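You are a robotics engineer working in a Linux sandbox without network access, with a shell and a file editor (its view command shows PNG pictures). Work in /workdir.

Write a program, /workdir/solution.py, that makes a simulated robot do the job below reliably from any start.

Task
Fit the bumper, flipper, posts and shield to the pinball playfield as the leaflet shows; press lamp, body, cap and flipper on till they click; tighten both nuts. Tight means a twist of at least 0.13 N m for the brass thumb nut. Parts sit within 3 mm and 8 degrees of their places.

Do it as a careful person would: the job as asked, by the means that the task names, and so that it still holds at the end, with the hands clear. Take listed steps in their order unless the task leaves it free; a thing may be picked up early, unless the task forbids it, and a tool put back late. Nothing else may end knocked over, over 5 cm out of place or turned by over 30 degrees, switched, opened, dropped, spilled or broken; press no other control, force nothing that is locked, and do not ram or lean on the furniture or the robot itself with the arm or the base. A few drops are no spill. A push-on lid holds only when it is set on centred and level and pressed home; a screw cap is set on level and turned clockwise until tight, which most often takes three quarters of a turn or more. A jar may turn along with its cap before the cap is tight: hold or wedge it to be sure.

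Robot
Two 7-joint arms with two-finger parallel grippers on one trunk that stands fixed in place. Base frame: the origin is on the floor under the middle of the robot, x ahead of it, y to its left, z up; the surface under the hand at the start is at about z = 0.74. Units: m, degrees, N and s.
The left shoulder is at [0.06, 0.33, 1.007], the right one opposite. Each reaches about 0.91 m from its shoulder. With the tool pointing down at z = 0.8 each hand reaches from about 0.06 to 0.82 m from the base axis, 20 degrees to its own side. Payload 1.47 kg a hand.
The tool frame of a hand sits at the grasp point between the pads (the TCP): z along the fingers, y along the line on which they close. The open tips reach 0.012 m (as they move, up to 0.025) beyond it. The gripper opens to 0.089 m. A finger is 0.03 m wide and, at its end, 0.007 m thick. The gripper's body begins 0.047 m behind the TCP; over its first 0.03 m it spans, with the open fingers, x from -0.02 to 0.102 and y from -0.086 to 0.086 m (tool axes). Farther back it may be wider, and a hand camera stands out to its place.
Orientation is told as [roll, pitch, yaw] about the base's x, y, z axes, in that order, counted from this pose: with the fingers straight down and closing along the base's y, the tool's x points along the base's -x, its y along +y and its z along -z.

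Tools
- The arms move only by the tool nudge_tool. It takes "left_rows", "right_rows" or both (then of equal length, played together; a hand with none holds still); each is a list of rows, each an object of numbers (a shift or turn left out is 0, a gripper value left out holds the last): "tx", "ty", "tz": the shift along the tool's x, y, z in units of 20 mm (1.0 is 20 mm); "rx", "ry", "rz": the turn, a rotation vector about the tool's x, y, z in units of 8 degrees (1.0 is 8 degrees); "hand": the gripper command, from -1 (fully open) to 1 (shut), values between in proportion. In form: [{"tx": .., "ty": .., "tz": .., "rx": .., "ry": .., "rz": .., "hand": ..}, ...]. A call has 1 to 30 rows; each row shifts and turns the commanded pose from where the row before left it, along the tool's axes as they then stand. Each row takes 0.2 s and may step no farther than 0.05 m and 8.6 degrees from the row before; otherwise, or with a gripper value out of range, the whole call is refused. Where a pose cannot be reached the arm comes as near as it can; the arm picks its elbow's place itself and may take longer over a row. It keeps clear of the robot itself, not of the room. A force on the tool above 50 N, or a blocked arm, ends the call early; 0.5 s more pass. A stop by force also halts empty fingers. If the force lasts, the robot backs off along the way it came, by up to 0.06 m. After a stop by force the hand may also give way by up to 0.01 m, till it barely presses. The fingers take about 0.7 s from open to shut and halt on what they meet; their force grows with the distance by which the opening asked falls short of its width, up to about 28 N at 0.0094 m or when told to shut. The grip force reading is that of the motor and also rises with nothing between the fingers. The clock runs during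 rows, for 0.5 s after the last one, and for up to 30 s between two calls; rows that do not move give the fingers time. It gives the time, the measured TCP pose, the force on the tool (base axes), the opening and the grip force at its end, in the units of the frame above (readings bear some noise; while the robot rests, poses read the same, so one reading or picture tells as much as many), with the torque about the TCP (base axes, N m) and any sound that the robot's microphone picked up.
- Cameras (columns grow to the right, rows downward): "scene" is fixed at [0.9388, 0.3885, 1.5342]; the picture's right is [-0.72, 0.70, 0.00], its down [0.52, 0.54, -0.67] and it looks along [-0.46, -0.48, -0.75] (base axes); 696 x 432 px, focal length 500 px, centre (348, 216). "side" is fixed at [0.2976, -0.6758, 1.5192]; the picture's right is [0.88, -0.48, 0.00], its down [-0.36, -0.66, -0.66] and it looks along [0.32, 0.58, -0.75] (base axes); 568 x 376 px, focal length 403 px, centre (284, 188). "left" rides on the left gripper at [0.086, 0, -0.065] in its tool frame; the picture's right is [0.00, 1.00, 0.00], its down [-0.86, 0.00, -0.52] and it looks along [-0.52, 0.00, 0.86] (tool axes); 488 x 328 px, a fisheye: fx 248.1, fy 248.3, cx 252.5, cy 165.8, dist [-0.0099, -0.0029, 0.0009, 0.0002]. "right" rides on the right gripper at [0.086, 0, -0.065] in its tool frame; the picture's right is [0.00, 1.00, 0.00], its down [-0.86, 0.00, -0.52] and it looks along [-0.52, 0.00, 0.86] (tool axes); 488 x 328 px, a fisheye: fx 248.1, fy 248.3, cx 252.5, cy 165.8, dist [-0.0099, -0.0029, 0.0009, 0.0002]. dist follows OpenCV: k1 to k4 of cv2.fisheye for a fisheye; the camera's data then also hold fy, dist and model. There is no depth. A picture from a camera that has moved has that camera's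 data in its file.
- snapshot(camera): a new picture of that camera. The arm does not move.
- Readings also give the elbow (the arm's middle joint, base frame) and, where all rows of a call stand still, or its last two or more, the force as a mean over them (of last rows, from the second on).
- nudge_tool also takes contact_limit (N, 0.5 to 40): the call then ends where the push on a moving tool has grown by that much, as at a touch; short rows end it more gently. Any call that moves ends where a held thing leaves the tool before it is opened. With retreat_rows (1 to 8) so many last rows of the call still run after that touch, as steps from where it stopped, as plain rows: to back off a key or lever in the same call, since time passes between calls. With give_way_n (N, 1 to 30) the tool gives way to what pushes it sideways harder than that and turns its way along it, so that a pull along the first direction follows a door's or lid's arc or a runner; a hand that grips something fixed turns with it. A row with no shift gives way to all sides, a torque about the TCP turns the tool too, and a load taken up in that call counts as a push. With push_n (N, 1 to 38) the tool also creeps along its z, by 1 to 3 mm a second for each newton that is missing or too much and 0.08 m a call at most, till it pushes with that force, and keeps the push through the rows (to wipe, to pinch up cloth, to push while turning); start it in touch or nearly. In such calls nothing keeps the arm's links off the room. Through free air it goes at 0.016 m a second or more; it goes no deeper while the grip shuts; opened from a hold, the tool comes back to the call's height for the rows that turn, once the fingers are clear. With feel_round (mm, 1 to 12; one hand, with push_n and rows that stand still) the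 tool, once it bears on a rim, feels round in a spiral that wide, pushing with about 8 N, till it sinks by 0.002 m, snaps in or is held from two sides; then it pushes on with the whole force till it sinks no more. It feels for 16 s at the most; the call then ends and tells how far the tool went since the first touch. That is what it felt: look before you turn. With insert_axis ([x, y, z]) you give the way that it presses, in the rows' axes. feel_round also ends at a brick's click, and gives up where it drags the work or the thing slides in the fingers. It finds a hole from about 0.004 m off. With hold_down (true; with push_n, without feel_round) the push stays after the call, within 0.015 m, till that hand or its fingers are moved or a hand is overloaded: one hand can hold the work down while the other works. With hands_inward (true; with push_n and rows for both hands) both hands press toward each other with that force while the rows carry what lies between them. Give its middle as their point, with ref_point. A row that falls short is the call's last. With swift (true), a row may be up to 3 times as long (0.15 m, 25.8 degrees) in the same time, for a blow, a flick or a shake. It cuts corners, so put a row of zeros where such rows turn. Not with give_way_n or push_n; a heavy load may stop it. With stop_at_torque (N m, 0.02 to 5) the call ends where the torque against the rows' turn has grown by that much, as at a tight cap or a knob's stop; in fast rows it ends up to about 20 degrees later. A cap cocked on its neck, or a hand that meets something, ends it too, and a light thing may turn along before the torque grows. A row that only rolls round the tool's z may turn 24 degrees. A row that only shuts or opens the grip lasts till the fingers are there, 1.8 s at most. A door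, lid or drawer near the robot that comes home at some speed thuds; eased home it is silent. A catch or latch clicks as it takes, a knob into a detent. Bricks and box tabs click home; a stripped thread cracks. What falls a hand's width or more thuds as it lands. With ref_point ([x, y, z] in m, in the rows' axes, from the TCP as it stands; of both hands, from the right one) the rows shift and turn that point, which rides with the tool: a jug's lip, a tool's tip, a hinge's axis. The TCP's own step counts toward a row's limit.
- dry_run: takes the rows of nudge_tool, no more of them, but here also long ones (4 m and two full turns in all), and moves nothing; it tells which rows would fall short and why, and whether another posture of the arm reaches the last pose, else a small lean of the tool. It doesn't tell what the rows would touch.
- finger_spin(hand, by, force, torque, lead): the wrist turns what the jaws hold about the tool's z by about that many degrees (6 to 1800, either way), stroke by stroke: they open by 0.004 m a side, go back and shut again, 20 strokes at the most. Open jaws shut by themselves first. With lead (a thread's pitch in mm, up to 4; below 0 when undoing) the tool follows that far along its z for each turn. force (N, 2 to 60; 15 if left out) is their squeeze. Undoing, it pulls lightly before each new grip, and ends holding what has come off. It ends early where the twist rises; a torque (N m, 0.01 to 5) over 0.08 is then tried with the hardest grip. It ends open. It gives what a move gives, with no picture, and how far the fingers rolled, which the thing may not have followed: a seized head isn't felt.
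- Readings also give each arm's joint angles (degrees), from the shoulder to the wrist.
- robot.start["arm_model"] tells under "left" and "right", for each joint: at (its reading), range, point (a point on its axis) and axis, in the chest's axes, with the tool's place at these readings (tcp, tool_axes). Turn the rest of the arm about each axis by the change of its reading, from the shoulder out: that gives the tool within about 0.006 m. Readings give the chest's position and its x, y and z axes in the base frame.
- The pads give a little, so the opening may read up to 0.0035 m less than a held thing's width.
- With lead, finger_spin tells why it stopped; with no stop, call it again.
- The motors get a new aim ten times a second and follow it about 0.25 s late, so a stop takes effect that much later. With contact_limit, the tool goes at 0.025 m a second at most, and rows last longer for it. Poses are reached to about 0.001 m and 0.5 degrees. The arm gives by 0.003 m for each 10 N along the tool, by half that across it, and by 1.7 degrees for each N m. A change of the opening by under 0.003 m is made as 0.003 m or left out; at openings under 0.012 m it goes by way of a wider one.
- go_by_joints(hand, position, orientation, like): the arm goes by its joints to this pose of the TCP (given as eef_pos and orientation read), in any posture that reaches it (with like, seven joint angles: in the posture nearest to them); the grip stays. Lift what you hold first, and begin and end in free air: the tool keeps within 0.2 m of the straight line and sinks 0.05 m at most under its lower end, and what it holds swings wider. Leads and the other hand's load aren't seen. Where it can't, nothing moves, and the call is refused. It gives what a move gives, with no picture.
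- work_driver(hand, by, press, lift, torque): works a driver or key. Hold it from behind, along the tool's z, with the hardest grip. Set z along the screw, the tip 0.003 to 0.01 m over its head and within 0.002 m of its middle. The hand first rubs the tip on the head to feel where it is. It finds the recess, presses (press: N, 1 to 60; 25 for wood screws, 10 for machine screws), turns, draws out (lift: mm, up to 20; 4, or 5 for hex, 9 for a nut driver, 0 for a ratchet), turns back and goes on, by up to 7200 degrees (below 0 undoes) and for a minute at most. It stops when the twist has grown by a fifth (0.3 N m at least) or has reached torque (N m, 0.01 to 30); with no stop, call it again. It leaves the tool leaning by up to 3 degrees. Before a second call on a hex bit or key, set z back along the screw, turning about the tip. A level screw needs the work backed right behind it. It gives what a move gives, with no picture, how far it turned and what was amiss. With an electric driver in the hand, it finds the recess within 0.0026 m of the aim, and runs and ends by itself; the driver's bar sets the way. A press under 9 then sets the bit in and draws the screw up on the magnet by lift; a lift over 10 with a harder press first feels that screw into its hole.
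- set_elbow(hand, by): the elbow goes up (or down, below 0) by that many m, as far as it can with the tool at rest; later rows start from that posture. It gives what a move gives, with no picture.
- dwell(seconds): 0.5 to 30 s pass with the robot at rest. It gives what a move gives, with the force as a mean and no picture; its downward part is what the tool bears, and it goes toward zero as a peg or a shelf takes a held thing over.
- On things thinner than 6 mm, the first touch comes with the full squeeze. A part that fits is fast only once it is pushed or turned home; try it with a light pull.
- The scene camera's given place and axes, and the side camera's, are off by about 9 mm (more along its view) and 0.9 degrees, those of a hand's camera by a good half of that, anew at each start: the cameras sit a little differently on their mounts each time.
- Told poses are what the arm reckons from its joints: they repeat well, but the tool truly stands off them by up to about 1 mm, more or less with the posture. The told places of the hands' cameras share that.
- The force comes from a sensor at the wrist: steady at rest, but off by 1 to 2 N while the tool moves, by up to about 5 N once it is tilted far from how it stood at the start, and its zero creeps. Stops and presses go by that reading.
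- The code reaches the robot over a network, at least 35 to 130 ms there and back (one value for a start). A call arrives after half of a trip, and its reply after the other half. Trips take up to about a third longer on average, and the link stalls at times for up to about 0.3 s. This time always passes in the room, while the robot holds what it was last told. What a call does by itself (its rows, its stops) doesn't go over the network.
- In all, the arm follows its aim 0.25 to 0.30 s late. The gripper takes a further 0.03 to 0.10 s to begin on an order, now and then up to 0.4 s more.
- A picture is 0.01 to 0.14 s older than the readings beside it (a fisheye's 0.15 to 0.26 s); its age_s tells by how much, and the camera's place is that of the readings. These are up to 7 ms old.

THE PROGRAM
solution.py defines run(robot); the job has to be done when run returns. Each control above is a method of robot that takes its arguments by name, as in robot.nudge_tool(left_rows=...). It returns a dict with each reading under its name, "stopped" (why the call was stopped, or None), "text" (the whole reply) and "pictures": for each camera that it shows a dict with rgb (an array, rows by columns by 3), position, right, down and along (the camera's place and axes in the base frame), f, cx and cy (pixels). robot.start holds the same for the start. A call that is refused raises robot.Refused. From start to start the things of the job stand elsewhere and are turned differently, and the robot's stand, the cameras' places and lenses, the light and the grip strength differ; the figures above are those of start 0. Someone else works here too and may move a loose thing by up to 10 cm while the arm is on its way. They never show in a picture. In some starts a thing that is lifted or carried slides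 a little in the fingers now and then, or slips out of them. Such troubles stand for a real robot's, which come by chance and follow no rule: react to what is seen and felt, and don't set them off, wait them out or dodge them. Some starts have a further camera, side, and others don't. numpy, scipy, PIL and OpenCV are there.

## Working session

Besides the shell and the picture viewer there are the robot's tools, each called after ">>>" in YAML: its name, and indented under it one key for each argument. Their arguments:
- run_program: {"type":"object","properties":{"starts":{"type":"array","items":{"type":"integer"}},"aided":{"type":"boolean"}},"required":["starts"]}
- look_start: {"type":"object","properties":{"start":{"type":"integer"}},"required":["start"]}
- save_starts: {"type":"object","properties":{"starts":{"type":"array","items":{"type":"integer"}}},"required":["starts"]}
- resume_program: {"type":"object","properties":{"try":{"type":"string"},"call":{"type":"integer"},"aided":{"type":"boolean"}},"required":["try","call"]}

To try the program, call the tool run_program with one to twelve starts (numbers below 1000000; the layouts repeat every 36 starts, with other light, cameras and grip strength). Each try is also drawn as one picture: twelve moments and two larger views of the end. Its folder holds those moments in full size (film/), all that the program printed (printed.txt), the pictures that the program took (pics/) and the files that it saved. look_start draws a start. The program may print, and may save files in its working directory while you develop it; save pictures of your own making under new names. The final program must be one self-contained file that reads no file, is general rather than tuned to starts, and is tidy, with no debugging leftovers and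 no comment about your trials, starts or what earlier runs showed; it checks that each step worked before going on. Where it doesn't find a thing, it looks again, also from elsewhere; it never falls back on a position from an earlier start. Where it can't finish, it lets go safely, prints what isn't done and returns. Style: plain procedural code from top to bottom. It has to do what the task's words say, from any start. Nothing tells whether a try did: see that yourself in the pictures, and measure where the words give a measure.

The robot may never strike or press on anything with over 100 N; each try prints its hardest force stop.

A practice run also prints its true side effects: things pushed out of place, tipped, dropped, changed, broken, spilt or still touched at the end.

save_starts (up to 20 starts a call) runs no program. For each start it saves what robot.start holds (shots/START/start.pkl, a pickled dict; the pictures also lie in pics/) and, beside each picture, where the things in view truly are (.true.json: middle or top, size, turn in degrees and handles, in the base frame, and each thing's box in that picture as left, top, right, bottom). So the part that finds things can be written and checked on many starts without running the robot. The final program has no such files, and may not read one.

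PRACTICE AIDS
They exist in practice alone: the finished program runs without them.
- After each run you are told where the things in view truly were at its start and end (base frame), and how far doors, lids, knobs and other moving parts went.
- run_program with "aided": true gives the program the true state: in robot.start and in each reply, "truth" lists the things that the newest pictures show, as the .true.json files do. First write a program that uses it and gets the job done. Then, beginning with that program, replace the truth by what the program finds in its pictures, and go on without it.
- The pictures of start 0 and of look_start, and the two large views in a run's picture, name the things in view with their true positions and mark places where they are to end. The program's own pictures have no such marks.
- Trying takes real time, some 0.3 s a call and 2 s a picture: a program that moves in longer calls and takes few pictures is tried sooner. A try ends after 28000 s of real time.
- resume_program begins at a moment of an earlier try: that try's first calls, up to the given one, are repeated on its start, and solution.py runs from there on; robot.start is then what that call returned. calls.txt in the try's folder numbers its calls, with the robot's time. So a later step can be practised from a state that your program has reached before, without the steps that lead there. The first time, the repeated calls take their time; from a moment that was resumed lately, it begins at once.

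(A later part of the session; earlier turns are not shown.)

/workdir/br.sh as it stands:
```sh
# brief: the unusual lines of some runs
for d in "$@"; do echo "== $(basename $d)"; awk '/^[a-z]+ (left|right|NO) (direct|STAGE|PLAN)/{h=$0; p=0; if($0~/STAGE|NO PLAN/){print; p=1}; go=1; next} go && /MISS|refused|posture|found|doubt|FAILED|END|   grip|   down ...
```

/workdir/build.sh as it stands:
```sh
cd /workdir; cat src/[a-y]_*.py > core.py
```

>>> run_program:
  starts: [257,258,259,260,261,262,263,264,265,266,267,285]
  aided: true

```text
start 257: the program ran to its end; ended at 964 s after 631 calls; force stops 0; side effects: none; picture: runs/053_start257/film.png
truly, at the start (base frame, m): pinball playfield piece middle [0.598, -0.087, 0.775], turned -104.0 degrees; skirt spring middle [0.471, -0.003, 0.744], turned 86.0 degrees; yellow bumper skirt middle [0.583, 0.168, 0.748], turned 78.0 degrees; kicker ring middle [0.672, 0.15, 0.753], turned -158.0 degrees; green star post middle [0.508, 0.081, 0.752], turned 61.0 degrees; green star post middle [0.393, -0.19, 0.752], turned 4.0 degrees; green star post middle [0.364, -0.303, 0.752], turned 40.0 degrees; orange slingshot shield middle [0.533, -0.327, 0.759], turned -107.0 degrees; orange bumper lamp middle [0.511, 0.14, 0.746], turned 58.0 degrees; white bumper body middle [0.497, 0.271, 0.755], turned 114.0 degrees; red bumper cap middle [0.745, -0.094, 0.75], turned -175.0 degrees; flipper bat middle [0.418, -0.109, 0.751], turned 151.0 degrees; brass thumb nut middle [0.451, -0.231, 0.746], turned -77.0 degrees; brass thumb nut middle [0.614, -0.383, 0.746], turned 9.0 degrees; round oak rest middle [0.537, -0.335, 0.749], turned -107.0 degrees; drilled oak block middle [0.753, 0.148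, 0.749], turned -104.0 degrees
truly, at the end (base frame, m): pinball playfield piece middle [0.594, -0.088, 0.775], turned -105.0 degrees; skirt spring middle [0.633, -0.024, 0.778], turned 71.0 degrees; yellow bumper skirt middle [0.633, -0.024, 0.785], turned 63.0 degrees; kicker ring middle [0.632, -0.025, 0.782], turned 74.0 degrees; green star post middle [0.635, -0.159, 0.786], turned 93.0 degrees; green star post middle [0.585, -0.192, 0.786], turned -10.0 degrees; green star post middle [0.627, -0.209, 0.786], turned 55.0 degrees; orange slingshot shield middle [0.611, -0.179, 0.799], turned -105.0 degrees; orange bumper lamp middle [0.633, -0.024, 0.812], turned 120.0 degrees; white bumper body middle [0.633, -0.024, 0.811], turned 99.0 degrees; red bumper cap middle [0.633, -0.024, 0.83], turned -146.0 degrees; flipper bat middle [0.534, -0.14, 0.787], turned -107.0 degrees; brass thumb nut middle [0.626, -0.209, 0.807], turned 173.0 degrees; brass thumb nut middle [0.585, -0.192, 0.807], turned 7.0 degrees
All parts are fitted.

start 258: the program ran to its end; ended at 1026 s after 659 calls; force stops 0; side effects: none; picture: runs/053_start258/film.png
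truly, at the start (base frame, m): pinball playfield piece middle [0.621, -0.053, 0.775], turned -84.0 degrees; skirt spring middle [0.461, 0.023, 0.744], turned 88.0 degrees; yellow bumper skirt middle [0.461, 0.153, 0.748], turned -90.0 degrees; kicker ring middle [0.643, 0.185, 0.753], turned -98.0 degrees; green star post middle [0.49, -0.014, 0.752], turned 92.0 degrees; green star post middle [0.477, -0.281, 0.752], turned 93.0 degrees; green star post middle [0.817, -0.204, 0.752], turned 61.0 degrees; orange slingshot shield middle [0.764, -0.28, 0.759], turned -115.0 degrees; orange bumper lamp middle [0.767, 0.073, 0.746], turned -139.0 degrees; white bumper body middle [0.538, 0.186, 0.755], turned 159.0 degrees; red bumper cap middle [0.584, 0.287, 0.75], turned 114.0 degrees; flipper bat middle [0.555, -0.266, 0.751], turned -37.0 degrees; brass thumb nut middle [0.642, -0.285, 0.746], turned 156.0 degrees; brass thumb nut middle [0.805, -0.373, 0.746], turned -19.0 degrees; drilled oak block middle [0.746, 0.233, 0.749], turned -89.0 degrees
truly, at the end (base frame, m): pinball playfield piece middle [0.62, -0.054, 0.775], turned -84.0 degrees; skirt spring middle [0.632, 0.02, 0.778], turned 109.0 degrees; yellow bumper skirt middle [0.633, 0.02, 0.785], turned -70.0 degrees; kicker ring middle [0.63, 0.02, 0.782], turned 96.0 degrees; green star post middle [0.649, -0.153, 0.786], turned 129.0 degrees; green star post middle [0.684, -0.105, 0.786], turned 114.0 degrees; green star post middle [0.693, -0.155, 0.786], turned 82.0 degrees; orange slingshot shield middle [0.669, -0.131, 0.799], turned -84.0 degrees; orange bumper lamp middle [0.632, 0.02, 0.812], turned 174.0 degrees; white bumper body middle [0.632, 0.02, 0.811], turned 150.0 degrees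; red bumper cap middle [0.632, 0.02, 0.83], turned 91.0 degrees; flipper bat middle [0.581, -0.124, 0.787], turned -82.0 degrees; brass thumb nut middle [0.649, -0.153, 0.807], turned 159.0 degrees; brass thumb nut middle [0.693, -0.154, 0.807], turned -1.0 degrees; red player middle [0.518, 0.59, 0.75], turned -89.0 degrees
All parts are fitted.

start 259: the program ran to its end; ended at 970 s after 660 calls; force stops 0; side effects: none; picture: runs/053_start259/film.png
truly, at the start (base frame, m): pinball playfield piece middle [0.672, -0.077, 0.775], turned -93.0 degrees; skirt spring middle [0.588, 0.121, 0.744], turned 80.0 degrees; yellow bumper skirt middle [0.703, 0.3, 0.748], turned 134.0 degrees; kicker ring middle [0.669, 0.148, 0.753], turned -57.0 degrees; green star post middle [0.532, 0.017, 0.752], turned -109.0 degrees; green star post middle [0.781, -0.07, 0.752], turned -88.0 degrees; green star post middle [0.666, -0.342, 0.752], turned -149.0 degrees; orange slingshot shield middle [0.74, -0.293, 0.759], turned -95.0 degrees; orange bumper lamp middle [0.675, 0.228, 0.746], turned 78.0 degrees; white bumper body middle [0.558, 0.208, 0.755], turned -77.0 degrees; red bumper cap middle [0.81, -0.011, 0.75], turned 173.0 degrees; flipper bat middle [0.517, -0.067, 0.751], turned 35.0 degrees; brass thumb nut middle [0.813, -0.324, 0.746], turned -87.0 degrees; brass thumb nut middle [0.602, -0.301, 0.746], turned 128.0 degrees; drilled oak block middle [0.78, 0.183, 0.749], turned -93.0 degrees; round oak rest middle [0.745, -0.3, 0.749], turned -95.0 degrees
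truly, at the end (base frame, m): pinball playfield piece middle [0.67, -0.079, 0.775], turned -94.0 degrees; skirt spring middle [0.694, -0.009, 0.778], turned 61.0 degrees; yellow bumper skirt middle [0.695, -0.009, 0.785], turned 100.0 degrees; kicker ring middle [0.695, -0.009, 0.782], turned 86.0 degrees; green star post middle [0.723, -0.14, 0.786], turned -127.0 degrees; green star post middle [0.725, -0.191, 0.786], turned -78.0 degrees; green star post middle [0.681, -0.182, 0.786], turned -138.0 degrees; orange slingshot shield middle [0.704, -0.164, 0.799], turned -94.0 degrees; orange bumper lamp middle [0.695, -0.008, 0.812], turned -139.0 degrees; white bumper body middle [0.695, -0.008, 0.811], turned -96.0 degrees; red bumper cap middle [0.695, -0.008, 0.83], turned -176.0 degrees; flipper bat middle [0.619, -0.142, 0.787], turned -93.0 degrees; brass thumb nut middle [0.724, -0.191, 0.807], turned -93.0 degrees; brass thumb nut middle [0.681, -0.182, 0.807], turned 75.0 degrees
All parts are fitted.

start 260: the program ran to its end; ended at 1650 s after 868 calls; force stops 0; side effects: none; picture: runs/053_start260/film.png
truly, at the start (base frame, m): pinball playfield piece middle [0.621, -0.129, 0.775], turned -103.0 degrees; skirt spring middle [0.48, -0.069, 0.744], turned 9.0 degrees; yellow bumper skirt middle [0.647, 0.058, 0.748], turned -74.0 degrees; kicker ring middle [0.9, 0.09, 0.753], turned -166.0 degrees; green star post middle [0.488, -0.352, 0.752], turned -41.0 degrees; green star post middle [0.748, -0.298, 0.752], turned -16.0 degrees; green star post middle [0.484, -0.233, 0.752], turned -127.0 degrees; orange slingshot shield middle [0.622, -0.344, 0.759], turned -129.0 degrees; orange bumper lamp middle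 [0.758, -0.17, 0.746], turned 162.0 degrees; white bumper body middle [0.625, 0.153, 0.755], turned -134.0 degrees; red bumper cap middle [0.697, 0.257, 0.75], turned 109.0 degrees; flipper bat middle [0.433, -0.455, 0.751], turned 137.0 degrees; brass thumb nut middle [0.447, -0.357, 0.746], turned -2.0 degrees; brass thumb nut middle [0.61, -0.438, 0.746], turned 124.0 degrees; round oak rest middle [0.623, -0.353, 0.749], turned -129.0 degrees; drilled oak block middle [0.772, 0.109, 0.749], turned -103.0 degrees
truly, at the end (base frame, m): pinball playfield piece middle [0.619, -0.13, 0.775], turned -104.0 degrees; yellow bumper skirt middle [0.656, -0.064, 0.785], turned -121.0 degrees; kicker ring middle [0.655, -0.064, 0.782], turned -103.0 degrees; green star post middle [0.662, -0.2, 0.786], turned -25.0 degrees; green star post middle [0.654, -0.25, 0.786], turned -164.0 degrees; green star post middle [0.613, -0.233, 0.786], turned -111.0 degrees; orange slingshot shield middle [0.638, -0.221, 0.799], turned -104.0 degrees; orange bumper lamp middle [0.656, -0.065, 0.812], turned 29.0 degrees; white bumper body middle [0.656, -0.065, 0.811], turned -74.0 degrees; red bumper cap middle [0.656, -0.065, 0.83], turned 51.0 degrees; flipper bat middle [0.559, -0.183, 0.787], turned -103.0 degrees; brass thumb nut middle [0.654, -0.249, 0.807], turned -35.0 degrees; brass thumb nut middle [0.613, -0.233, 0.807], turned 136.0 degrees
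All parts are fitted.

start 261: the program ran to its end; ended at 1386 s after 829 calls; force stops 0; side effects: none; picture: runs/053_start261/film.png
truly, at the start (base frame, m): pinball playfield piece middle [0.653, 0.054, 0.775], turned -7.0 degrees; skirt spring middle [0.414, 0.408, 0.744], turned -17.0 degrees; yellow bumper skirt middle [0.588, 0.233, 0.748], turned 86.0 degrees; kicker ring middle [0.701, 0.307, 0.758], turned 12.0 degrees; green star post middle [0.486, -0.219, 0.752], turned -24.0 degrees; green star post middle [0.585, -0.221, 0.752], turned 177.0 degrees; green star post middle [0.484, 0.019, 0.752], turned 91.0 degrees; orange slingshot shield middle [0.773, -0.132, 0.759], turned -87.0 degrees; orange bumper lamp middle [0.534, 0.362, 0.746], turned 145.0 degrees; white bumper body middle [0.504, 0.208, 0.755], turned 180.0 degrees; red bumper cap middle [0.509, 0.444, 0.75], turned 57.0 degrees; flipper bat middle [0.563, -0.134, 0.751], turned -103.0 degrees; brass thumb nut middle [0.625, -0.141, 0.746], turned -66.0 degrees; brass thumb nut middle [0.662, -0.222, 0.746], turned -112.0 degrees
truly, at the end (base frame, m): pinball playfield piece middle [0.652, 0.053, 0.775], turned -7.0 degrees; yellow bumper skirt middle [0.583, 0.081, 0.785], turned 79.0 degrees; kicker ring middle [0.583, 0.08, 0.782], turned -7.0 degrees; green star post middle [0.717, 0.103, 0.786], turned -1.0 degrees; green star post middle [0.755, 0.059, 0.786], turned -159.0 degrees; green star post middle [0.767, 0.101, 0.786], turned 69.0 degrees; orange slingshot shield middle [0.74, 0.082, 0.799], turned -7.0 degrees; orange bumper lamp middle [0.583, 0.082, 0.812], turned -69.0 degrees; white bumper body middle [0.583, 0.082, 0.811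], turned 172.0 degrees; red bumper cap middle [0.583, 0.082, 0.83], turned 19.0 degrees; flipper bat middle [0.711, -0.001, 0.787], turned -8.0 degrees; brass thumb nut middle [0.755, 0.058, 0.807], turned -105.0 degrees; brass thumb nut middle [0.767, 0.101, 0.807], turned -149.0 degrees; red player middle [0.482, 0.717, 0.75], turned -88.0 degrees
All parts are fitted.

start 262: the program ran to its end; ended at 996 s after 621 calls; force stops 0; side effects: none; picture: runs/053_start262/film.png
truly, at the start (base frame, m): pinball playfield piece middle [0.632, 0.075, 0.775], turned -103.0 degrees; skirt spring middle [0.677, 0.372, 0.744], turned 91.0 degrees; yellow bumper skirt middle [0.44, 0.137, 0.748], turned -60.0 degrees; kicker ring middle [0.731, 0.281, 0.759], turned 106.0 degrees; green star post middle [0.573, -0.299, 0.752], turned -61.0 degrees; green star post middle [0.483, -0.007, 0.752], turned 87.0 degrees; green star post middle [0.643, -0.271, 0.752], turned -33.0 degrees; orange slingshot shield middle [0.622, -0.184, 0.759], turned -81.0 degrees; orange bumper lamp middle [0.447, 0.398, 0.746], turned -103.0 degrees; white bumper body middle [0.489, 0.32, 0.755], turned 109.0 degrees; red bumper cap middle [0.535, 0.399, 0.75], turned -105.0 degrees; flipper bat middle [0.493, -0.194, 0.751], turned 77.0 degrees; brass thumb nut middle [0.472, -0.257, 0.746], turned 55.0 degrees; brass thumb nut middle [0.423, -0.074, 0.746], turned 26.0 degrees; round oak rest middle [0.629, -0.19, 0.749], turned -81.0 degrees; drilled oak block middle [0.75, 0.336, 0.749], turned -92.0 degrees
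truly, at the end (base frame, m): pinball playfield piece middle [0.63, 0.073, 0.775], turned -104.0 degrees; skirt spring middle [0.668, 0.139, 0.778], turned 77.0 degrees; yellow bumper skirt middle [0.667, 0.139, 0.785], turned -44.0 degrees; kicker ring middle [0.665, 0.139, 0.782], turned 76.0 degrees; green star post middle [0.665, -0.046, 0.786], turned -29.0 degrees; green star post middle [0.673, 0.004, 0.786], turned 72.0 degrees; green star post middle [0.624, -0.029, 0.786], turned -2.0 degrees; orange slingshot shield middle [0.649, -0.017, 0.799], turned -104.0 degrees; orange bumper lamp middle [0.667, 0.139, 0.812], turned -80.0 degrees; white bumper body middle [0.667, 0.139, 0.811], turned 95.0 degrees; red bumper cap middle [0.667, 0.139, 0.83], turned -135.0 degrees; flipper bat middle [0.57, 0.021, 0.787], turned -104.0 degrees; brass thumb nut middle [0.665, -0.046, 0.807], turned 9.0 degrees; brass thumb nut middle [0.624, -0.03, 0.807], turned 22.0 degrees
All parts are fitted.

start 263: the program ran to its end; ended at 1074 s after 704 calls; force stops 0; side effects: none; picture: runs/053_start263/film.png
truly, at the start (base frame, m): pinball playfield piece middle [0.612, 0.112, 0.775], turned 6.0 degrees; skirt spring middle [0.421, 0.124, 0.744], turned 56.0 degrees; yellow bumper skirt middle [0.423, 0.021, 0.748], turned 102.0 degrees; kicker ring middle [0.678, 0.379, 0.758], turned 37.0 degrees; green star post middle [0.758, -0.011, 0.752], turned 165.0 degrees; green star post middle [0.518, -0.057, 0.752], turned 120.0 degrees; green star post middle [0.924, -0.273, 0.752], turned 29.0 degrees; orange slingshot shield middle [0.668, -0.065, 0.759], turned -56.0 degrees; orange bumper lamp middle [0.76, 0.306, 0.746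], turned -100.0 degrees; white bumper body middle [0.468, 0.366, 0.755], turned 160.0 degrees; red bumper cap middle [0.496, 0.279, 0.75], turned 89.0 degrees; flipper bat middle [0.443, -0.172, 0.751], turned -60.0 degrees; brass thumb nut middle [0.69, -0.242, 0.746], turned -70.0 degrees; brass thumb nut middle [0.804, -0.244, 0.746], turned -123.0 degrees; drilled oak block middle [0.675, 0.323, 0.749], turned -88.0 degrees
truly, at the end (base frame, m): pinball playfield piece middle [0.611, 0.111, 0.775], turned 6.0 degrees; skirt spring middle [0.538, 0.124, 0.778], turned 48.0 degrees; yellow bumper skirt middle [0.537, 0.124, 0.785], turned 93.0 degrees; kicker ring middle [0.537, 0.122, 0.782], turned 6.0 degrees; green star post middle [0.71, 0.14, 0.786], turned -174.0 degrees; green star post middle [0.663, 0.175, 0.786], turned 155.0 degrees; green star post middle [0.712, 0.184, 0.786], turned 20.0 degrees; orange slingshot shield middle [0.69, 0.16, 0.799], turned 6.0 degrees; orange bumper lamp middle [0.537, 0.124, 0.812], turned -51.0 degrees; white bumper body middle [0.537, 0.124, 0.811], turned 136.0 degrees; red bumper cap middle [0.537, 0.124, 0.83], turned 64.0 degrees; flipper bat middle [0.681, 0.072, 0.787], turned 6.0 degrees; brass thumb nut middle [0.712, 0.184, 0.807], turned -70.0 degrees; brass thumb nut middle [0.71, 0.14, 0.807], turned -136.0 degrees; red player middle [0.457, 0.67, 0.75], turned -88.0 degrees; cracked player middle [0.542, 0.553, 0.75], turned -88.0 degrees
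All parts are fitted.

start 264: the program ran to its end; ended at 1123 s after 694 calls; force stops 0; side effects: none; picture: runs/053_start264/film.png
truly, at the start (base frame, m): pinball playfield piece middle [0.65, -0.058, 0.775], turned -102.0 degrees; skirt spring middle [0.523, 0.011, 0.744], turned 155.0 degrees; yellow bumper skirt middle [0.626, 0.329, 0.748], turned -8.0 degrees; kicker ring middle [0.551, 0.136, 0.753], turned 107.0 degrees; green star post middle [0.463, -0.09, 0.752], turned 72.0 degrees; green star post middle [0.536, -0.323, 0.752], turned 140.0 degrees; green star post middle [0.458, -0.162, 0.752], turned -24.0 degrees; orange slingshot shield middle [0.666, -0.262, 0.759], turned -104.0 degrees; orange bumper lamp middle [0.795, -0.041, 0.746], turned -53.0 degrees; white bumper body middle [0.644, 0.211, 0.755], turned 138.0 degrees; red bumper cap middle [0.753, 0.307, 0.75], turned -27.0 degrees; flipper bat middle [0.845, -0.429, 0.751], turned -148.0 degrees; brass thumb nut middle [0.704, -0.349, 0.746], turned -150.0 degrees; brass thumb nut middle [0.756, -0.209, 0.746], turned 46.0 degrees; round oak rest middle [0.67, -0.27, 0.749], turned -104.0 degrees
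truly, at the end (base frame, m): pinball playfield piece middle [0.65, -0.058, 0.775], turned -102.0 degrees; skirt spring middle [0.685, 0.008, 0.778], turned 142.0 degrees; yellow bumper skirt middle [0.685, 0.008, 0.785], turned -35.0 degrees; kicker ring middle [0.685, 0.008, 0.782], turned 78.0 degrees; green star post middle [0.646, -0.162, 0.786], turned 60.0 degrees; green star post middle [0.695, -0.127, 0.786], turned 158.0 degrees; green star post middle [0.688, -0.177, 0.786], turned -36.0 degrees; orange slingshot shield middle [0.672, -0.147, 0.799], turned -102.0 degrees; orange bumper lamp middle [0.685, 0.008, 0.812], turned 66.0 degrees; white bumper body middle [0.685, 0.008, 0.811], turned 126.0 degrees; red bumper cap middle [0.685, 0.008, 0.83], turned -39.0 degrees; flipper bat middle [0.591, -0.113, 0.787], turned -102.0 degrees; brass thumb nut middle [0.646, -0.162, 0.807], turned 178.0 degrees; brass thumb nut middle [0.688, -0.177, 0.807], turned -60.0 degrees
All parts are fitted.

start 265: the program ran to its end; ended at 997 s after 651 calls; force stops 0; side effects: none; picture: runs/053_start265/film.png
truly, at the start (base frame, m): pinball playfield piece middle [0.675, -0.056, 0.775], turned -96.0 degrees; skirt spring middle [0.515, 0.204, 0.744], turned 136.0 degrees; yellow bumper skirt middle [0.528, -0.016, 0.748], turned -40.0 degrees; kicker ring middle [0.566, 0.169, 0.753], turned -99.0 degrees; green star post middle [0.732, -0.434, 0.752], turned -36.0 degrees; green star post middle [0.635, -0.381, 0.752], turned -41.0 degrees; green star post middle [0.543, -0.102, 0.752], turned 170.0 degrees; orange slingshot shield middle [0.601, -0.251, 0.759], turned -98.0 degrees; orange bumper lamp middle [0.818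, -0.071, 0.746], turned 117.0 degrees; white bumper body middle [0.675, 0.235, 0.755], turned 129.0 degrees; red bumper cap middle [0.745, 0.322, 0.75], turned -108.0 degrees; flipper bat middle [0.475, -0.22, 0.751], turned -43.0 degrees; brass thumb nut middle [0.831, -0.38, 0.746], turned 173.0 degrees; brass thumb nut middle [0.658, -0.301, 0.746], turned 96.0 degrees; round oak rest middle [0.606, -0.258, 0.749], turned -98.0 degrees; drilled oak block middle [0.783, 0.189, 0.749], turned -97.0 degrees
truly, at the end (base frame, m): pinball playfield piece middle [0.674, -0.058, 0.775], turned -97.0 degrees; skirt spring middle [0.703, 0.011, 0.778], turned -81.0 degrees; yellow bumper skirt middle [0.703, 0.011, 0.785], turned -32.0 degrees; kicker ring middle [0.703, 0.011, 0.782], turned 83.0 degrees; green star post middle [0.725, -0.122, 0.786], turned 2.0 degrees; green star post middle [0.679, -0.161, 0.786], turned -33.0 degrees; green star post middle [0.722, -0.173, 0.786], turned 177.0 degrees; orange slingshot shield middle [0.703, -0.146, 0.799], turned -97.0 degrees; orange bumper lamp middle [0.703, 0.011, 0.812], turned 130.0 degrees; white bumper body middle [0.703, 0.011, 0.811], turned 122.0 degrees; red bumper cap middle [0.703, 0.011, 0.831], turned -100.0 degrees; flipper bat middle [0.621, -0.117, 0.787], turned -97.0 degrees; brass thumb nut middle [0.722, -0.173, 0.807], turned 148.0 degrees; brass thumb nut middle [0.68, -0.161, 0.807], turned 87.0 degrees
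All parts are fitted.

start 266: the program ran to its end; ended at 984 s after 645 calls; force stops 0; side effects: none; picture: runs/053_start266/film.png
truly, at the start (base frame, m): pinball playfield piece middle [0.632, -0.111, 0.775], turned -102.0 degrees; skirt spring middle [0.519, 0.029, 0.744], turned 149.0 degrees; yellow bumper skirt middle [0.663, 0.176, 0.748], turned -69.0 degrees; kicker ring middle [0.759, 0.09, 0.759], turned 161.0 degrees; green star post middle [0.759, -0.218, 0.752], turned -25.0 degrees; green star post middle [0.531, -0.494, 0.752], turned 167.0 degrees; green star post middle [0.45, -0.328, 0.752], turned -136.0 degrees; orange slingshot shield middle [0.678, -0.386, 0.759], turned -87.0 degrees; orange bumper lamp middle [0.6, 0.254, 0.746], turned 171.0 degrees; white bumper body middle [0.494, -0.033, 0.755], turned -36.0 degrees; red bumper cap middle [0.59, 0.092, 0.75], turned -153.0 degrees; flipper bat middle [0.477, -0.2, 0.751], turned -85.0 degrees; brass thumb nut middle [0.612, -0.373, 0.746], turned -79.0 degrees; brass thumb nut middle [0.578, -0.282, 0.746], turned -109.0 degrees; round oak rest middle [0.685, -0.392, 0.749], turned -87.0 degrees
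truly, at the end (base frame, m): pinball playfield piece middle [0.631, -0.111, 0.775], turned -102.0 degrees; skirt spring middle [0.666, -0.045, 0.778], turned 137.0 degrees; yellow bumper skirt middle [0.666, -0.045, 0.785], turned -81.0 degrees; kicker ring middle [0.666, -0.044, 0.782], turned 78.0 degrees; green star post middle [0.668, -0.23, 0.786], turned -67.0 degrees; green star post middle [0.675, -0.18, 0.786], turned -158.0 degrees; green star post middle [0.627, -0.214, 0.786], turned -109.0 degrees; orange slingshot shield middle [0.652, -0.201, 0.799], turned -103.0 degrees; orange bumper lamp middle [0.666, -0.045, 0.812], turned 78.0 degrees; white bumper body middle [0.666, -0.045, 0.811], turned -50.0 degrees; red bumper cap middle [0.666, -0.045, 0.83], turned 164.0 degrees; flipper bat middle [0.571, -0.165, 0.787], turned -102.0 degrees; brass thumb nut middle [0.626, -0.214, 0.807], turned -80.0 degrees; brass thumb nut middle [0.668, -0.23, 0.807], turned 145.0 degrees
The post slipped out of the fingers.
All parts are fitted.

start 267: the program ran to its end; ended at 912 s after 591 calls; force stops 0; side effects: none; picture: runs/053_start267/film.png
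truly, at the start (base frame, m): pinball playfield piece middle [0.636, 0.003, 0.775], turned -92.0 degrees; skirt spring middle [0.686, 0.193, 0.744], turned 58.0 degrees; yellow bumper skirt middle [0.492, 0.259, 0.748], turned -151.0 degrees; kicker ring middle [0.622, 0.405, 0.753], turned 132.0 degrees; green star post middle [0.797, -0.256, 0.752], turned 71.0 degrees; green star post middle [0.758, -0.202, 0.752], turned -59.0 degrees; green star post middle [0.587, -0.212, 0.752], turned 67.0 degrees; orange slingshot shield middle [0.657, -0.232, 0.759], turned -125.0 degrees; orange bumper lamp middle [0.701, 0.372, 0.746], turned 40.0 degrees; white bumper body middle [0.653, 0.271, 0.755], turned -119.0 degrees; red bumper cap middle [0.502, 0.161, 0.75], turned 163.0 degrees; flipper bat middle [0.442, -0.008, 0.751], turned -19.0 degrees; brass thumb nut middle [0.901, -0.301, 0.746], turned -100.0 degrees; brass thumb nut middle [0.515, -0.227, 0.746], turned 110.0 degrees
truly, at the end (base frame, m): pinball playfield piece middle [0.635, 0.003, 0.775], turned -92.0 degrees; yellow bumper skirt middle [0.658, 0.074, 0.785], turned -153.0 degrees; kicker ring middle [0.657, 0.074, 0.782], turned 87.0 degrees; green star post middle [0.693, -0.108, 0.786], turned 84.0 degrees; green star post middle [0.649, -0.1, 0.786], turned -47.0 degrees; green star post middle [0.69, -0.058, 0.786], turned 121.0 degrees; orange slingshot shield middle [0.672, -0.082, 0.799], turned -93.0 degrees; white bumper body middle [0.657, 0.074, 0.811], turned 164.0 degrees; red bumper cap middle [0.657, 0.074, 0.83], turned 161.0 degrees; flipper bat middle [0.586, -0.062, 0.787], turned -91.0 degrees; brass thumb nut middle [0.693, -0.108, 0.807], turned -44.0 degrees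; brass thumb nut middle [0.649, -0.1, 0.807], turned 104.0 degrees
All parts are fitted.

start 285: the program ran to its end; ended at 1677 s after 904 calls; force stops 0; side effects: none; picture: runs/053_start285/film.png
truly, at the start (base frame, m): pinball playfield piece middle [0.698, 0.113, 0.775], turned -79.0 degrees; skirt spring middle [0.803, 0.41, 0.744], turned -48.0 degrees; yellow bumper skirt middle [0.476, 0.385, 0.748], turned -150.0 degrees; kicker ring middle [0.544, 0.187, 0.753], turned 102.0 degrees; green star post middle [0.55, 0.123, 0.752], turned -11.0 degrees; green star post middle [0.547, -0.09, 0.752], turned 49.0 degrees; green star post middle [0.58, 0.047, 0.752], turned -15.0 degrees; orange slingshot shield middle [0.853, 0.026, 0.759], turned -80.0 degrees; orange bumper lamp middle [0.821, 0.25, 0.746], turned -107.0 degrees; white bumper body middle [0.516, 0.063, 0.755], turned -165.0 degrees; red bumper cap middle [0.556, 0.289, 0.75], turned -99.0 degrees; flipper bat middle [0.633, -0.104, 0.751], turned 53.0 degrees; brass thumb nut middle [0.699, -0.191, 0.746], turned 25.0 degrees; brass thumb nut middle [0.831, -0.179, 0.746], turned -125.0 degrees
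truly, at the end (base frame, m): pinball playfield piece middle [0.669, 0.104, 0.775], turned -88.0 degrees; skirt spring middle [0.687, 0.176, 0.778], turned -91.0 degrees; yellow bumper skirt middle [0.687, 0.176, 0.785], turned 152.0 degrees; kicker ring middle [0.685, 0.176, 0.782], turned 92.0 degrees; green star post middle [0.735, -0.002, 0.786], turned 80.0 degrees; green star post middle [0.729, 0.048, 0.786], turned 66.0 degrees; green star post middle [0.691, 0.003, 0.786], turned -36.0 degrees; orange slingshot shield middle [0.713, 0.022, 0.799], turned -88.0 degrees; orange bumper lamp middle [0.687, 0.177, 0.812], turned -16.0 degrees; white bumper body middle [0.687, 0.177, 0.811], turned -161.0 degrees; red bumper cap middle [0.687, 0.177, 0.83], turned -127.0 degrees; flipper bat middle [0.625, 0.037, 0.787], turned -87.0 degrees; brass thumb nut middle [0.691, 0.003, 0.807], turned 23.0 degrees; brass thumb nut middle [0.735, -0.002, 0.807], turned -142.0 degrees; red player middle [0.453, 0.704, 0.75], turned -79.0 degrees; cracked player middle [0.555, 0.602, 0.75], turned -79.0 degrees
All parts are fitted.
```

```bash
cd /workdir && cp v/clean3.py solution.py; N=30 sh br.sh runs/053_start* | grep -v "strokes\|tight\|^nut .* direct\|^body .* direct\| top \|^END clock\|^flipper .* direct" | cut -c1-110
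```

```text
== 053_start257
lamp left direct c6.1 w13/27 az-123 t-0 > az-104 t90 tilt 90>0 t 291.9 n 165
 grip [-213.1 -134.8 -28.3] F [-0.4 0.1 -0.1] op 0.0
 MISS False 0.0
 found lamp 0.47 [0.454 0.111 0.746] 90 true [-0.2 -0.4 0.1] tilt 90
lamp left direct c6.0 w13/27 az-123 t0 > az76 t90 tilt 90>0 t 322.2 n 188
== 053_start258
skirt right direct c2.1 w26/40 az45 t0 > az36 t0 tilt 0>0 t 191.8 n 105
 MISS False 0.04
 found skirt 0.83 [0.465 0.208 0.747] 0 true [-0.2 -0.1 -0.6] tilt 0
lamp right STAGE c7.7 w13/27 az43 t36 > az90 t36 tilt 90>90 t 279.9 n 167
 found lamp 0.6 [0.489 0.317 0.746] 90 true [0.9 -0.3 -0.8] tilt 90
== 053_start259
lamp left direct c5.7 w13/27 az78 t64 > az-138 t-26 tilt 90>0 t 248.1 n 155
 MISS False 0.0336
 found nut 0.74 [0.562 -0.244 0.75] 0 true [-0.4 -0.1 -0.4] tilt 0
== 053_start260
ring left STAGE rough c3.4 w5/19 az-1 t45 > az59 t45 tilt 56>56 t 227.1 n 126
 doubt ring 0.29 [0.67 0.056 0.764] 56
 doubt ring 0.11 [0.613 -0.34 0.742] 177
 doubt ring 0.24 [0.67 0.057 0.764] 57
 doubt ring 0.14 [0.737 0.109 0.764] 56
 doubt ring 0.28 [0.671 0.056 0.764] 57
 doubt ring 0.36 [0.665 -0.044 0.798] 56
 doubt ring 0.26 [0.671 0.057 0.764] 57
 doubt ring 0.11 [0.618 -0.337 0.742] 177
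 doubt ring 0.26 [0.671 0.057 0.764] 57
 doubt ring 0.31 [0.654 -0.043 0.798] 58
 doubt ring 0.26 [0.671 0.057 0.764] 57
 doubt ring 0.31 [0.654 -0.043 0.798] 58
 found ring 0.29 [0.67 0.056 0.764] 56 true [-0.9 -0.3 0.7] tilt 57
ring right direct c5.7 w74/81 az153 t-36 > az-13 t20 tilt 56>0 t 523.9 n 220
 feel [-72.9 19.2 -9.3] F [-5.4 0.5 7.] op 0.0741 
 feel [-74.8 15.2 -15.8] F [-0.1 0.5 0.8] op 0.0741 
 feel [-70.7 14.9 -13.7] F [-0.3 0. 1.6] op 0.0741 
 doubt ring 0.1 [0.626 -0.313 0.764] 58
 doubt ring 0.09 [0.494 0.189 0.774] 42
 doubt ring 0.1 [0.921 -0.505 0.774] 34
 doubt ring 0.08 [0.973 -0.544 0.742] 180
 doubt ring 0.38 [0.673 -0.045 0.798] 59
 doubt ring 0.18 [0.544 -0.261 0.764] 58
 found ring 0.52 [0.638 -0.058 0.798] 57 true [-0.1 -0.4 0.7] tilt 57
lamp right STAGE c6.5 w13/27 az162 t-10 > az90 t-10 tilt 90>90 t 860.5 n 358
 found lamp 0.59 [0.474 -0.014 0.746] 90 true [-0.1 -0.3 -0.4] tilt 90
lamp left direct c5.9 w13/27 az-90 t-0 > az77 t90 tilt 90>0 t 917.2 n 390
== 053_start261
spring left direct c3.7 w21/35 az15 t0 > az-22 t0 tilt 0>0 t 140.7 n 80
 MISS False 0.0359
 found spring 0.6 [0.448 0.347 0.745] 0 true [-0.2 0.6 -0.] tilt 0
lamp left direct c5.3 w13/27 az143 t64 > az-67 t-26 tilt 90>0 t 266.3 n 170
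 !! 263 ['stopped in row 10 (left hand): the held thing left the tool
== 053_start262
skirt left direct c2.2 w26/40 az-30 t-0 > az-13 t0 tilt 0>0 t 197.0 n 101
 MISS False 0.0405
 found skirt 0.86 [0.443 0.064 0.747] 0 true [0.8 -0.1 -0.6] tilt 0
lamp left direct c5.7 w13/27 az-100 t64 > az-88 t-26 tilt 90>0 t 279.8 n 160
cap left direct c1.3 w56/70 az15 t-0 > az-13 t-0 tilt 0>0 t 380.8 n 233
== 053_start263
lamp left STAGE c6.4 w13/27 az79 t10 > az-90 t10 tilt 90>90 t 241.0 n 155
 found lamp 0.67 [0.603 -0.146 0.746] 90 true [0.8 -0.4 -0.1] tilt 90
lamp right direct c5.5 w13/27 az92 t64 > az-39 t-26 tilt 90>0 t 307.8 n 191
 !! 280 ['stopped in row 6 (left hand): the held thing left the tool
cap left direct c1.4 w56/70 az-0 t-0 > az-24 t-0 tilt 0>0 t 426.3 n 281
== 053_start264
lamp left STAGE c6.4 w13/27 az-53 t36 > az90 t36 tilt 90>90 t 261.5 n 155
 MISS False 0.0275
 found lamp 0.41 [0.845 0.041 0.746] 90 true [0. -0.3 -0.1] tilt 90
lamp left STAGE c5.5 w13/27 az-27 t36 > az90 t36 tilt 90>90 t 299.1 n 180
 found lamp 0.64 [0.529 0.184 0.746] 90 true [0.2 -0.3 -0.2] tilt 90
flipper right STAGE rough c2.5 w25/39 az-134 t-36 > az-14 t-36 tilt 0>0 t 490.4 n 316
 found flipper 0.76 [0.424 -0.222 0.742] 180 true [0.8 0.1 -0.3] tilt 0
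flipper left STAGE c12.5 w77/88 az82 t-28 > az112 t61 tilt 180>90 t 540.2 n 342
 MISS False 0.0888
 found flipper 0.84 [0.424 -0.222 0.76] 0 true [0.4 0.6 -0.1] tilt 0
== 053_start265
lamp right STAGE rough c2.7 w26/40 az29 t29 > az89 t29 tilt 90>90 t 248.0 n 153
 found lamp 0.64 [0.519 0.186 0.746] 90 true [0.3 -0.3 0.2] tilt 90
lamp left direct c5.9 w13/27 az-1 t0 > az-97 t90 tilt 90>0 t 307.0 n 186
== 053_start266
ring right STAGE c5.2 w74/88 az71 t45 > az45 t23 tilt 35>57 t 219.7 n 131
 found ring 0.5 [0.493 0.242 0.764] 57 true [-0.2 0.3 0.2] tilt 57
post right direct c2.0 w15/29 az0 t0 > az18 t0 tilt 0>0 t 531.3 n 350
 !! 360 ['heard: thud', 'stopped (right hand): the held thing left the tool
 MISS True 0.0
 found post 0.7 [0.464 -0.323 0.755] 0 true [-0.5 -0.1 0.1] tilt 0
== 053_start267
shield right direct c2.8 w56/70 az12 t-0 > az46 t-0 tilt 0>0 t 531.5 n 358
 feel [90. 44.6 22.1] F [-0.4 -1.2 1.] op 0.0556 
== 053_start285
lamp left STAGE rough c2.3 w26/40 az-18 t20 > az-48 t20 tilt 90>90 t 244.0 n 147
 found lamp 0.72 [0.589 -0.207 0.746] 90 true [0.2 -0.3 0.1] tilt 90
lamp right STAGE c4.4 w13/27 az40 t0 > az-0 t-0 tilt 90>90 t 306.5 n 181
 found lamp 0.59 [0.546 -0.013 0.746] 90 true [0.2 -0.4 -0.1] tilt 90
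 !! 289 ['stopped in row 8 (left hand): the held thing left the tool
 refused go_by_joints it found no way there; nothing moved
 refused go_by_joints it found no way there; nothing moved
shield NO PLAN t 694.9 n 442
 found shield 0.8 [0.86 0.021 0.761] 0 true [0.2 0. -0.5] tilt 0
shield NO PLAN t 737.0 n 451
 found shield 0.79 [0.86 0.021 0.761] 0 true [0.4 0.1 -0.6] tilt 0
shield left STAGE rough c6.4 w68/88 az-12 t45 > az-68 t45 tilt 0>0 t 885.6 n 490
 found shield 0.72 [0.646 0.02 0.801] 0 true [0.4 -0.1 -0.4] tilt 0
```

```bash
cd /workdir && cat fin.sh && sh fin.sh && python3 -m py_compile solution.py && wc -l solution.py && awk 'length>120' solution.py | wc -l && grep -nE '\bnote\(|\bst\(|\bkeep\(|JOB|dev|open\(|pickle|imwrite|truth' solution.py | head -20; diff v/clean3.py solution.py | head -400
```

```text
cd /workdir; ./build.sh; grep -v '#dev$' core.py > solution.py; python3 -m pyflakes solution.py; wc -l solution.py; awk 'length>122{print FILENAME": "FNR": "length}' solution.py
2205 solution.py
2205 solution.py
0
953a954
> PERCH_HEIGHT = BOARD_TOP + 0.024  # the tops of the fitted flipper and posts
1041c1042
<     screens = screens_of(job)[3 * (height == BOARD_TOP):]
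---
>     screens = screens_of(job)[3 * (height >= BOARD_TOP):]
1043,1044c1044,1045
<                       screens + [part_points(part) for part in job.parts])
<     if height == BOARD_TOP:
---
>                       screens + [part_points(part) for part in job.parts if height < PERCH_HEIGHT])
>     if height >= BOARD_TOP:
1073c1074
<     """Whether a part would share its place with one of the others."""
---
>     """Whether a part would share its place with one of the others, rather than lie on top of it."""
1075c1076,1077
<     return any((KDTree(part_points(other)).query(points)[0] < 0.004).mean() > 0.25 for other in others)
---
>     return any((KDTree(other).query(points)[0] < 0.004).mean() > 0.25 for other in map(part_points, others)
>                if other[:, 2].max() > points[:, 2].min() + 2 * MM)
1089,1091c1091,1093
<     heights = {REST_HEIGHT * (name == "shield"), *(0.0, BOARD_TOP) * astray} if views else ()
<     sights = [SimpleNamespace(name=name, pose=pose, score=score)
<               for height in heights for score, pose in find_kind(job, views, name, height, astray) if score > 0.07]
---
>     heights = (REST_HEIGHT, 0.0, BOARD_TOP, PERCH_HEIGHT) if name == "shield" else (0.0, BOARD_TOP)
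>     sights = [SimpleNamespace(name=name, pose=pose, score=score) for height in heights[:None if astray else 1] if views
>               for score, pose in find_kind(job, views, name, height, astray) if score > 0.07]
1094c1096,1097
<         part.doubt += 0.15 * (off_board(job.board, middle_of(part)) < 0)
---
>         if part_points(part)[:, 2].min() < job.board[2, 3] + 0.015 or part.pose[2, 2] < 0:
>             part.doubt += 0.15 * (off_board(job.board, middle_of(part)) < 0)
1312a1316,1319
> def lies_at(part, height):
>     return abs(part.pose[2, 3] - TABLE_Z - height) < 6 * MM
> 
> 
1314,1315c1321,1322
<     """Whether a thin part is off its rest, so that only upright fingers get a sure hold of its edges."""
<     return is_thin(part) and abs(part.pose[2, 3] - TABLE_Z - REST_HEIGHT) > 5 * MM
---
>     """Whether a thin part is on the table or the playfield, where only upright fingers get a sure hold of it."""
>     return is_thin(part) and (lies_at(part, 0.0) or lies_at(part, BOARD_TOP))
1367a1375
>                     hold.cost += 20 * abs(hold.tool[2, 1]) * (part.name == "shield")
1412c1420
< def plan_move(job, relief, part, goals, limit=np.inf, direct=True, rough=False):
---
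> def plan_move(job, relief, part, goals, limit=np.inf, direct=True, rough=False, extra=0.0):
1415,1416c1423,1424
<     The goals may be a function of the hold. With a nut the hand must be free to go round a little at the pin.
<     Where the hand would meet the table first, the part is let go just above it.
---
>     The goals may be a function of the hold, and may cost extra. With a nut the hand must be free to go round
>     a little at the pin. Where the hand would meet the table first, the part is let go just above it.
1432c1440
<         second += failed_before(job, ends @ hold.tool) + gaps / 0.003
---
>         second += failed_before(job, ends @ hold.tool) + gaps / 0.003 + extra
1450c1458,1461
<     """The easiest way to lay a part elsewhere, or anew on its rest, so that it can be fitted from there, or None."""
---
>     """The easiest way to lay a part elsewhere so that it can be fitted from there, or None.
> 
>     The shield is easier to take from its rest or from the top of the flipper, and may be brought there roughly held.
>     """
1454c1465,1466
<         stands += [(spot, REST_HEIGHT) for spot in (job.rests if lies_flat(part) else [middle_of(part)])]
---
>         stands += [(spot, REST_HEIGHT) for spot in ([middle_of(part)] if lies_at(part, REST_HEIGHT) else job.rests)]
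>         stands += [(apply(step.part.pose, (0.005, 0, 0)), PERCH_HEIGHT) for step in job.steps if step.name == "flipper"]
1459,1465c1471,1477
<             stages += [(onward.cost, pose, height)] if onward else []
<     best = None
<     for cost, pose, _ in sorted(stages, key=lambda stage: stage[0]):
<         plan = plan_move(job, relief, part, variants(part.name, shift(z=MM) @ pose), limit - cost, direct=False)
<         if plan:
<             best, limit = plan, cost + plan.cost
<     return best
---
>             stages += [(onward.cost, end, height) for end in variants(part.name, shift(z=MM) @ pose) if onward]
>     if not stages:
>         return None
>     costs, ends, _ = map(np.array, zip(*stages))
>     ways = (plan_move(job, relief, part, ends, limit - min(costs), False, rough, costs - min(costs))
>             for rough in (False, True)[:1 + (part.name == "shield")])
>     return next(filter(None, ways), None)
1493c1505,1506
<     ready = [(relief, part) for relief, part in choices if tilt_of(part.pose) < 110 and abs(part.pose[2, 0]) < 0.15]
---
>     ready = [(relief, part) for relief, part in choices
>              if tilt_of(part.pose) < 110 and (abs(part.pose[2, 0]) < 0.15 or part.name == "shield")]
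1762c1775
<     return score > (0.06 if step.click or felt and step.name == "spring" else 0.21)
---
>     return score > (0.06 if step.click or felt and step.name == "spring" else max(KINDS[step.name].least - 0.05, 0.21))
1839c1852,1855
<     """Picks a part up as planned; False if it isn't there or doesn't stay in the fingers as it should."""
---
>     """Picks a part up as planned; False if it isn't there or doesn't stay in the fingers as it should.
> 
>     Wide open fingers reach farther down as they close, so they are told to shut fully only off the table.
>     """
1840a1857
>     narrowest = (hold.width - 0.012) * (hold.width > 0.05)
1852c1869
<         set_opening(job, arm, 0)
---
>         set_opening(job, arm, narrowest)
1856c1873
<         if not (gripping(job, arm) if hold.rough else holding(job, arm)):
---
>         if not (gap_now(job, arm) > narrowest + 0.0015 if hold.rough else holding(job, arm)):
1858a1876,1877
>     if narrowest and arm.held:
>         set_opening(job, arm, 0)
python3.13: No module named pyflakes
```

```bash
cd /workdir && cp solution.py v/clean4.py && rm -rf v/src4 && cp -r src v/src4 && python3 - <<'E'
import ast,builtins,re
src=open('solution.py').read()
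t=ast.parse(src)
defs=set()
for n in t.body:
    if isinstance(n,(ast.FunctionDef,ast.ClassDef)): defs.add(n.name)
    elif isinstance(n,ast.Assign):
        for x in n.targets:
            for y in ast.walk(x):
                if isinstance(y,ast.Name): defs.add(y.id)
    elif isinstance(n,(ast.Import,ast.ImportFrom)):
        for a in n.names: defs.add((a.asname or a.name).split('.')[0])
used={n.id for n in ast.walk(t) if isinstance(n,ast.Name) and isinstance(n.ctx,ast.Load)}
print('unused',defs-used)
stores={n.id for n in ast.walk(t) if isinstance(n,ast.Name) and isinstance(n.ctx,ast.Store)}|{a.arg for n in ast.walk(t) if isinstance(n,ast.arguments) for a in n.args+n.kwonlyargs+([n.vararg] if n.vararg else [])+([n.kwarg] if n.kwarg else [])}|{n.name for n in ast.walk(t) if isinstance(n,(ast.FunctionDef,ast.ExceptHandler))}
print('undefined',used-defs-stores-set(dir(builtins)))
E
head -40 solution.py
```

```text
unused set()
undefined set()
"""Assemble the pinball playfield piece as its leaflet shows.

Lengths are in metres and angles in degrees unless a name says otherwise.
Poses are 4 x 4 matrices in the base frame.
"""
import functools
import itertools
from types import SimpleNamespace

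import cv2
import numpy as np
from scipy.ndimage import gaussian_filter1d, maximum_filter1d
from scipy.optimize import least_squares
from scipy.spatial import KDTree
from scipy.spatial.transform import Rotation

MM = 0.001
HANDS = ("left", "right")
TABLE_Z = 0.74
UP = np.array([0.0, 0.0, 1.0])


# ---------------------------------------------------------------- geometry

def unit(v):
    v = np.asarray(v, float)
    return v / (np.linalg.norm(v, axis=-1, keepdims=True) + 1e-12)


def frame(position=(0, 0, 0), rotation=np.eye(3)):
    pose = np.eye(4)
    pose[:3, :3] = rotation
    pose[:3, 3] = position
    return pose


def shift(x=0.0, y=0.0, z=0.0):
    return frame((x, y, z))
```

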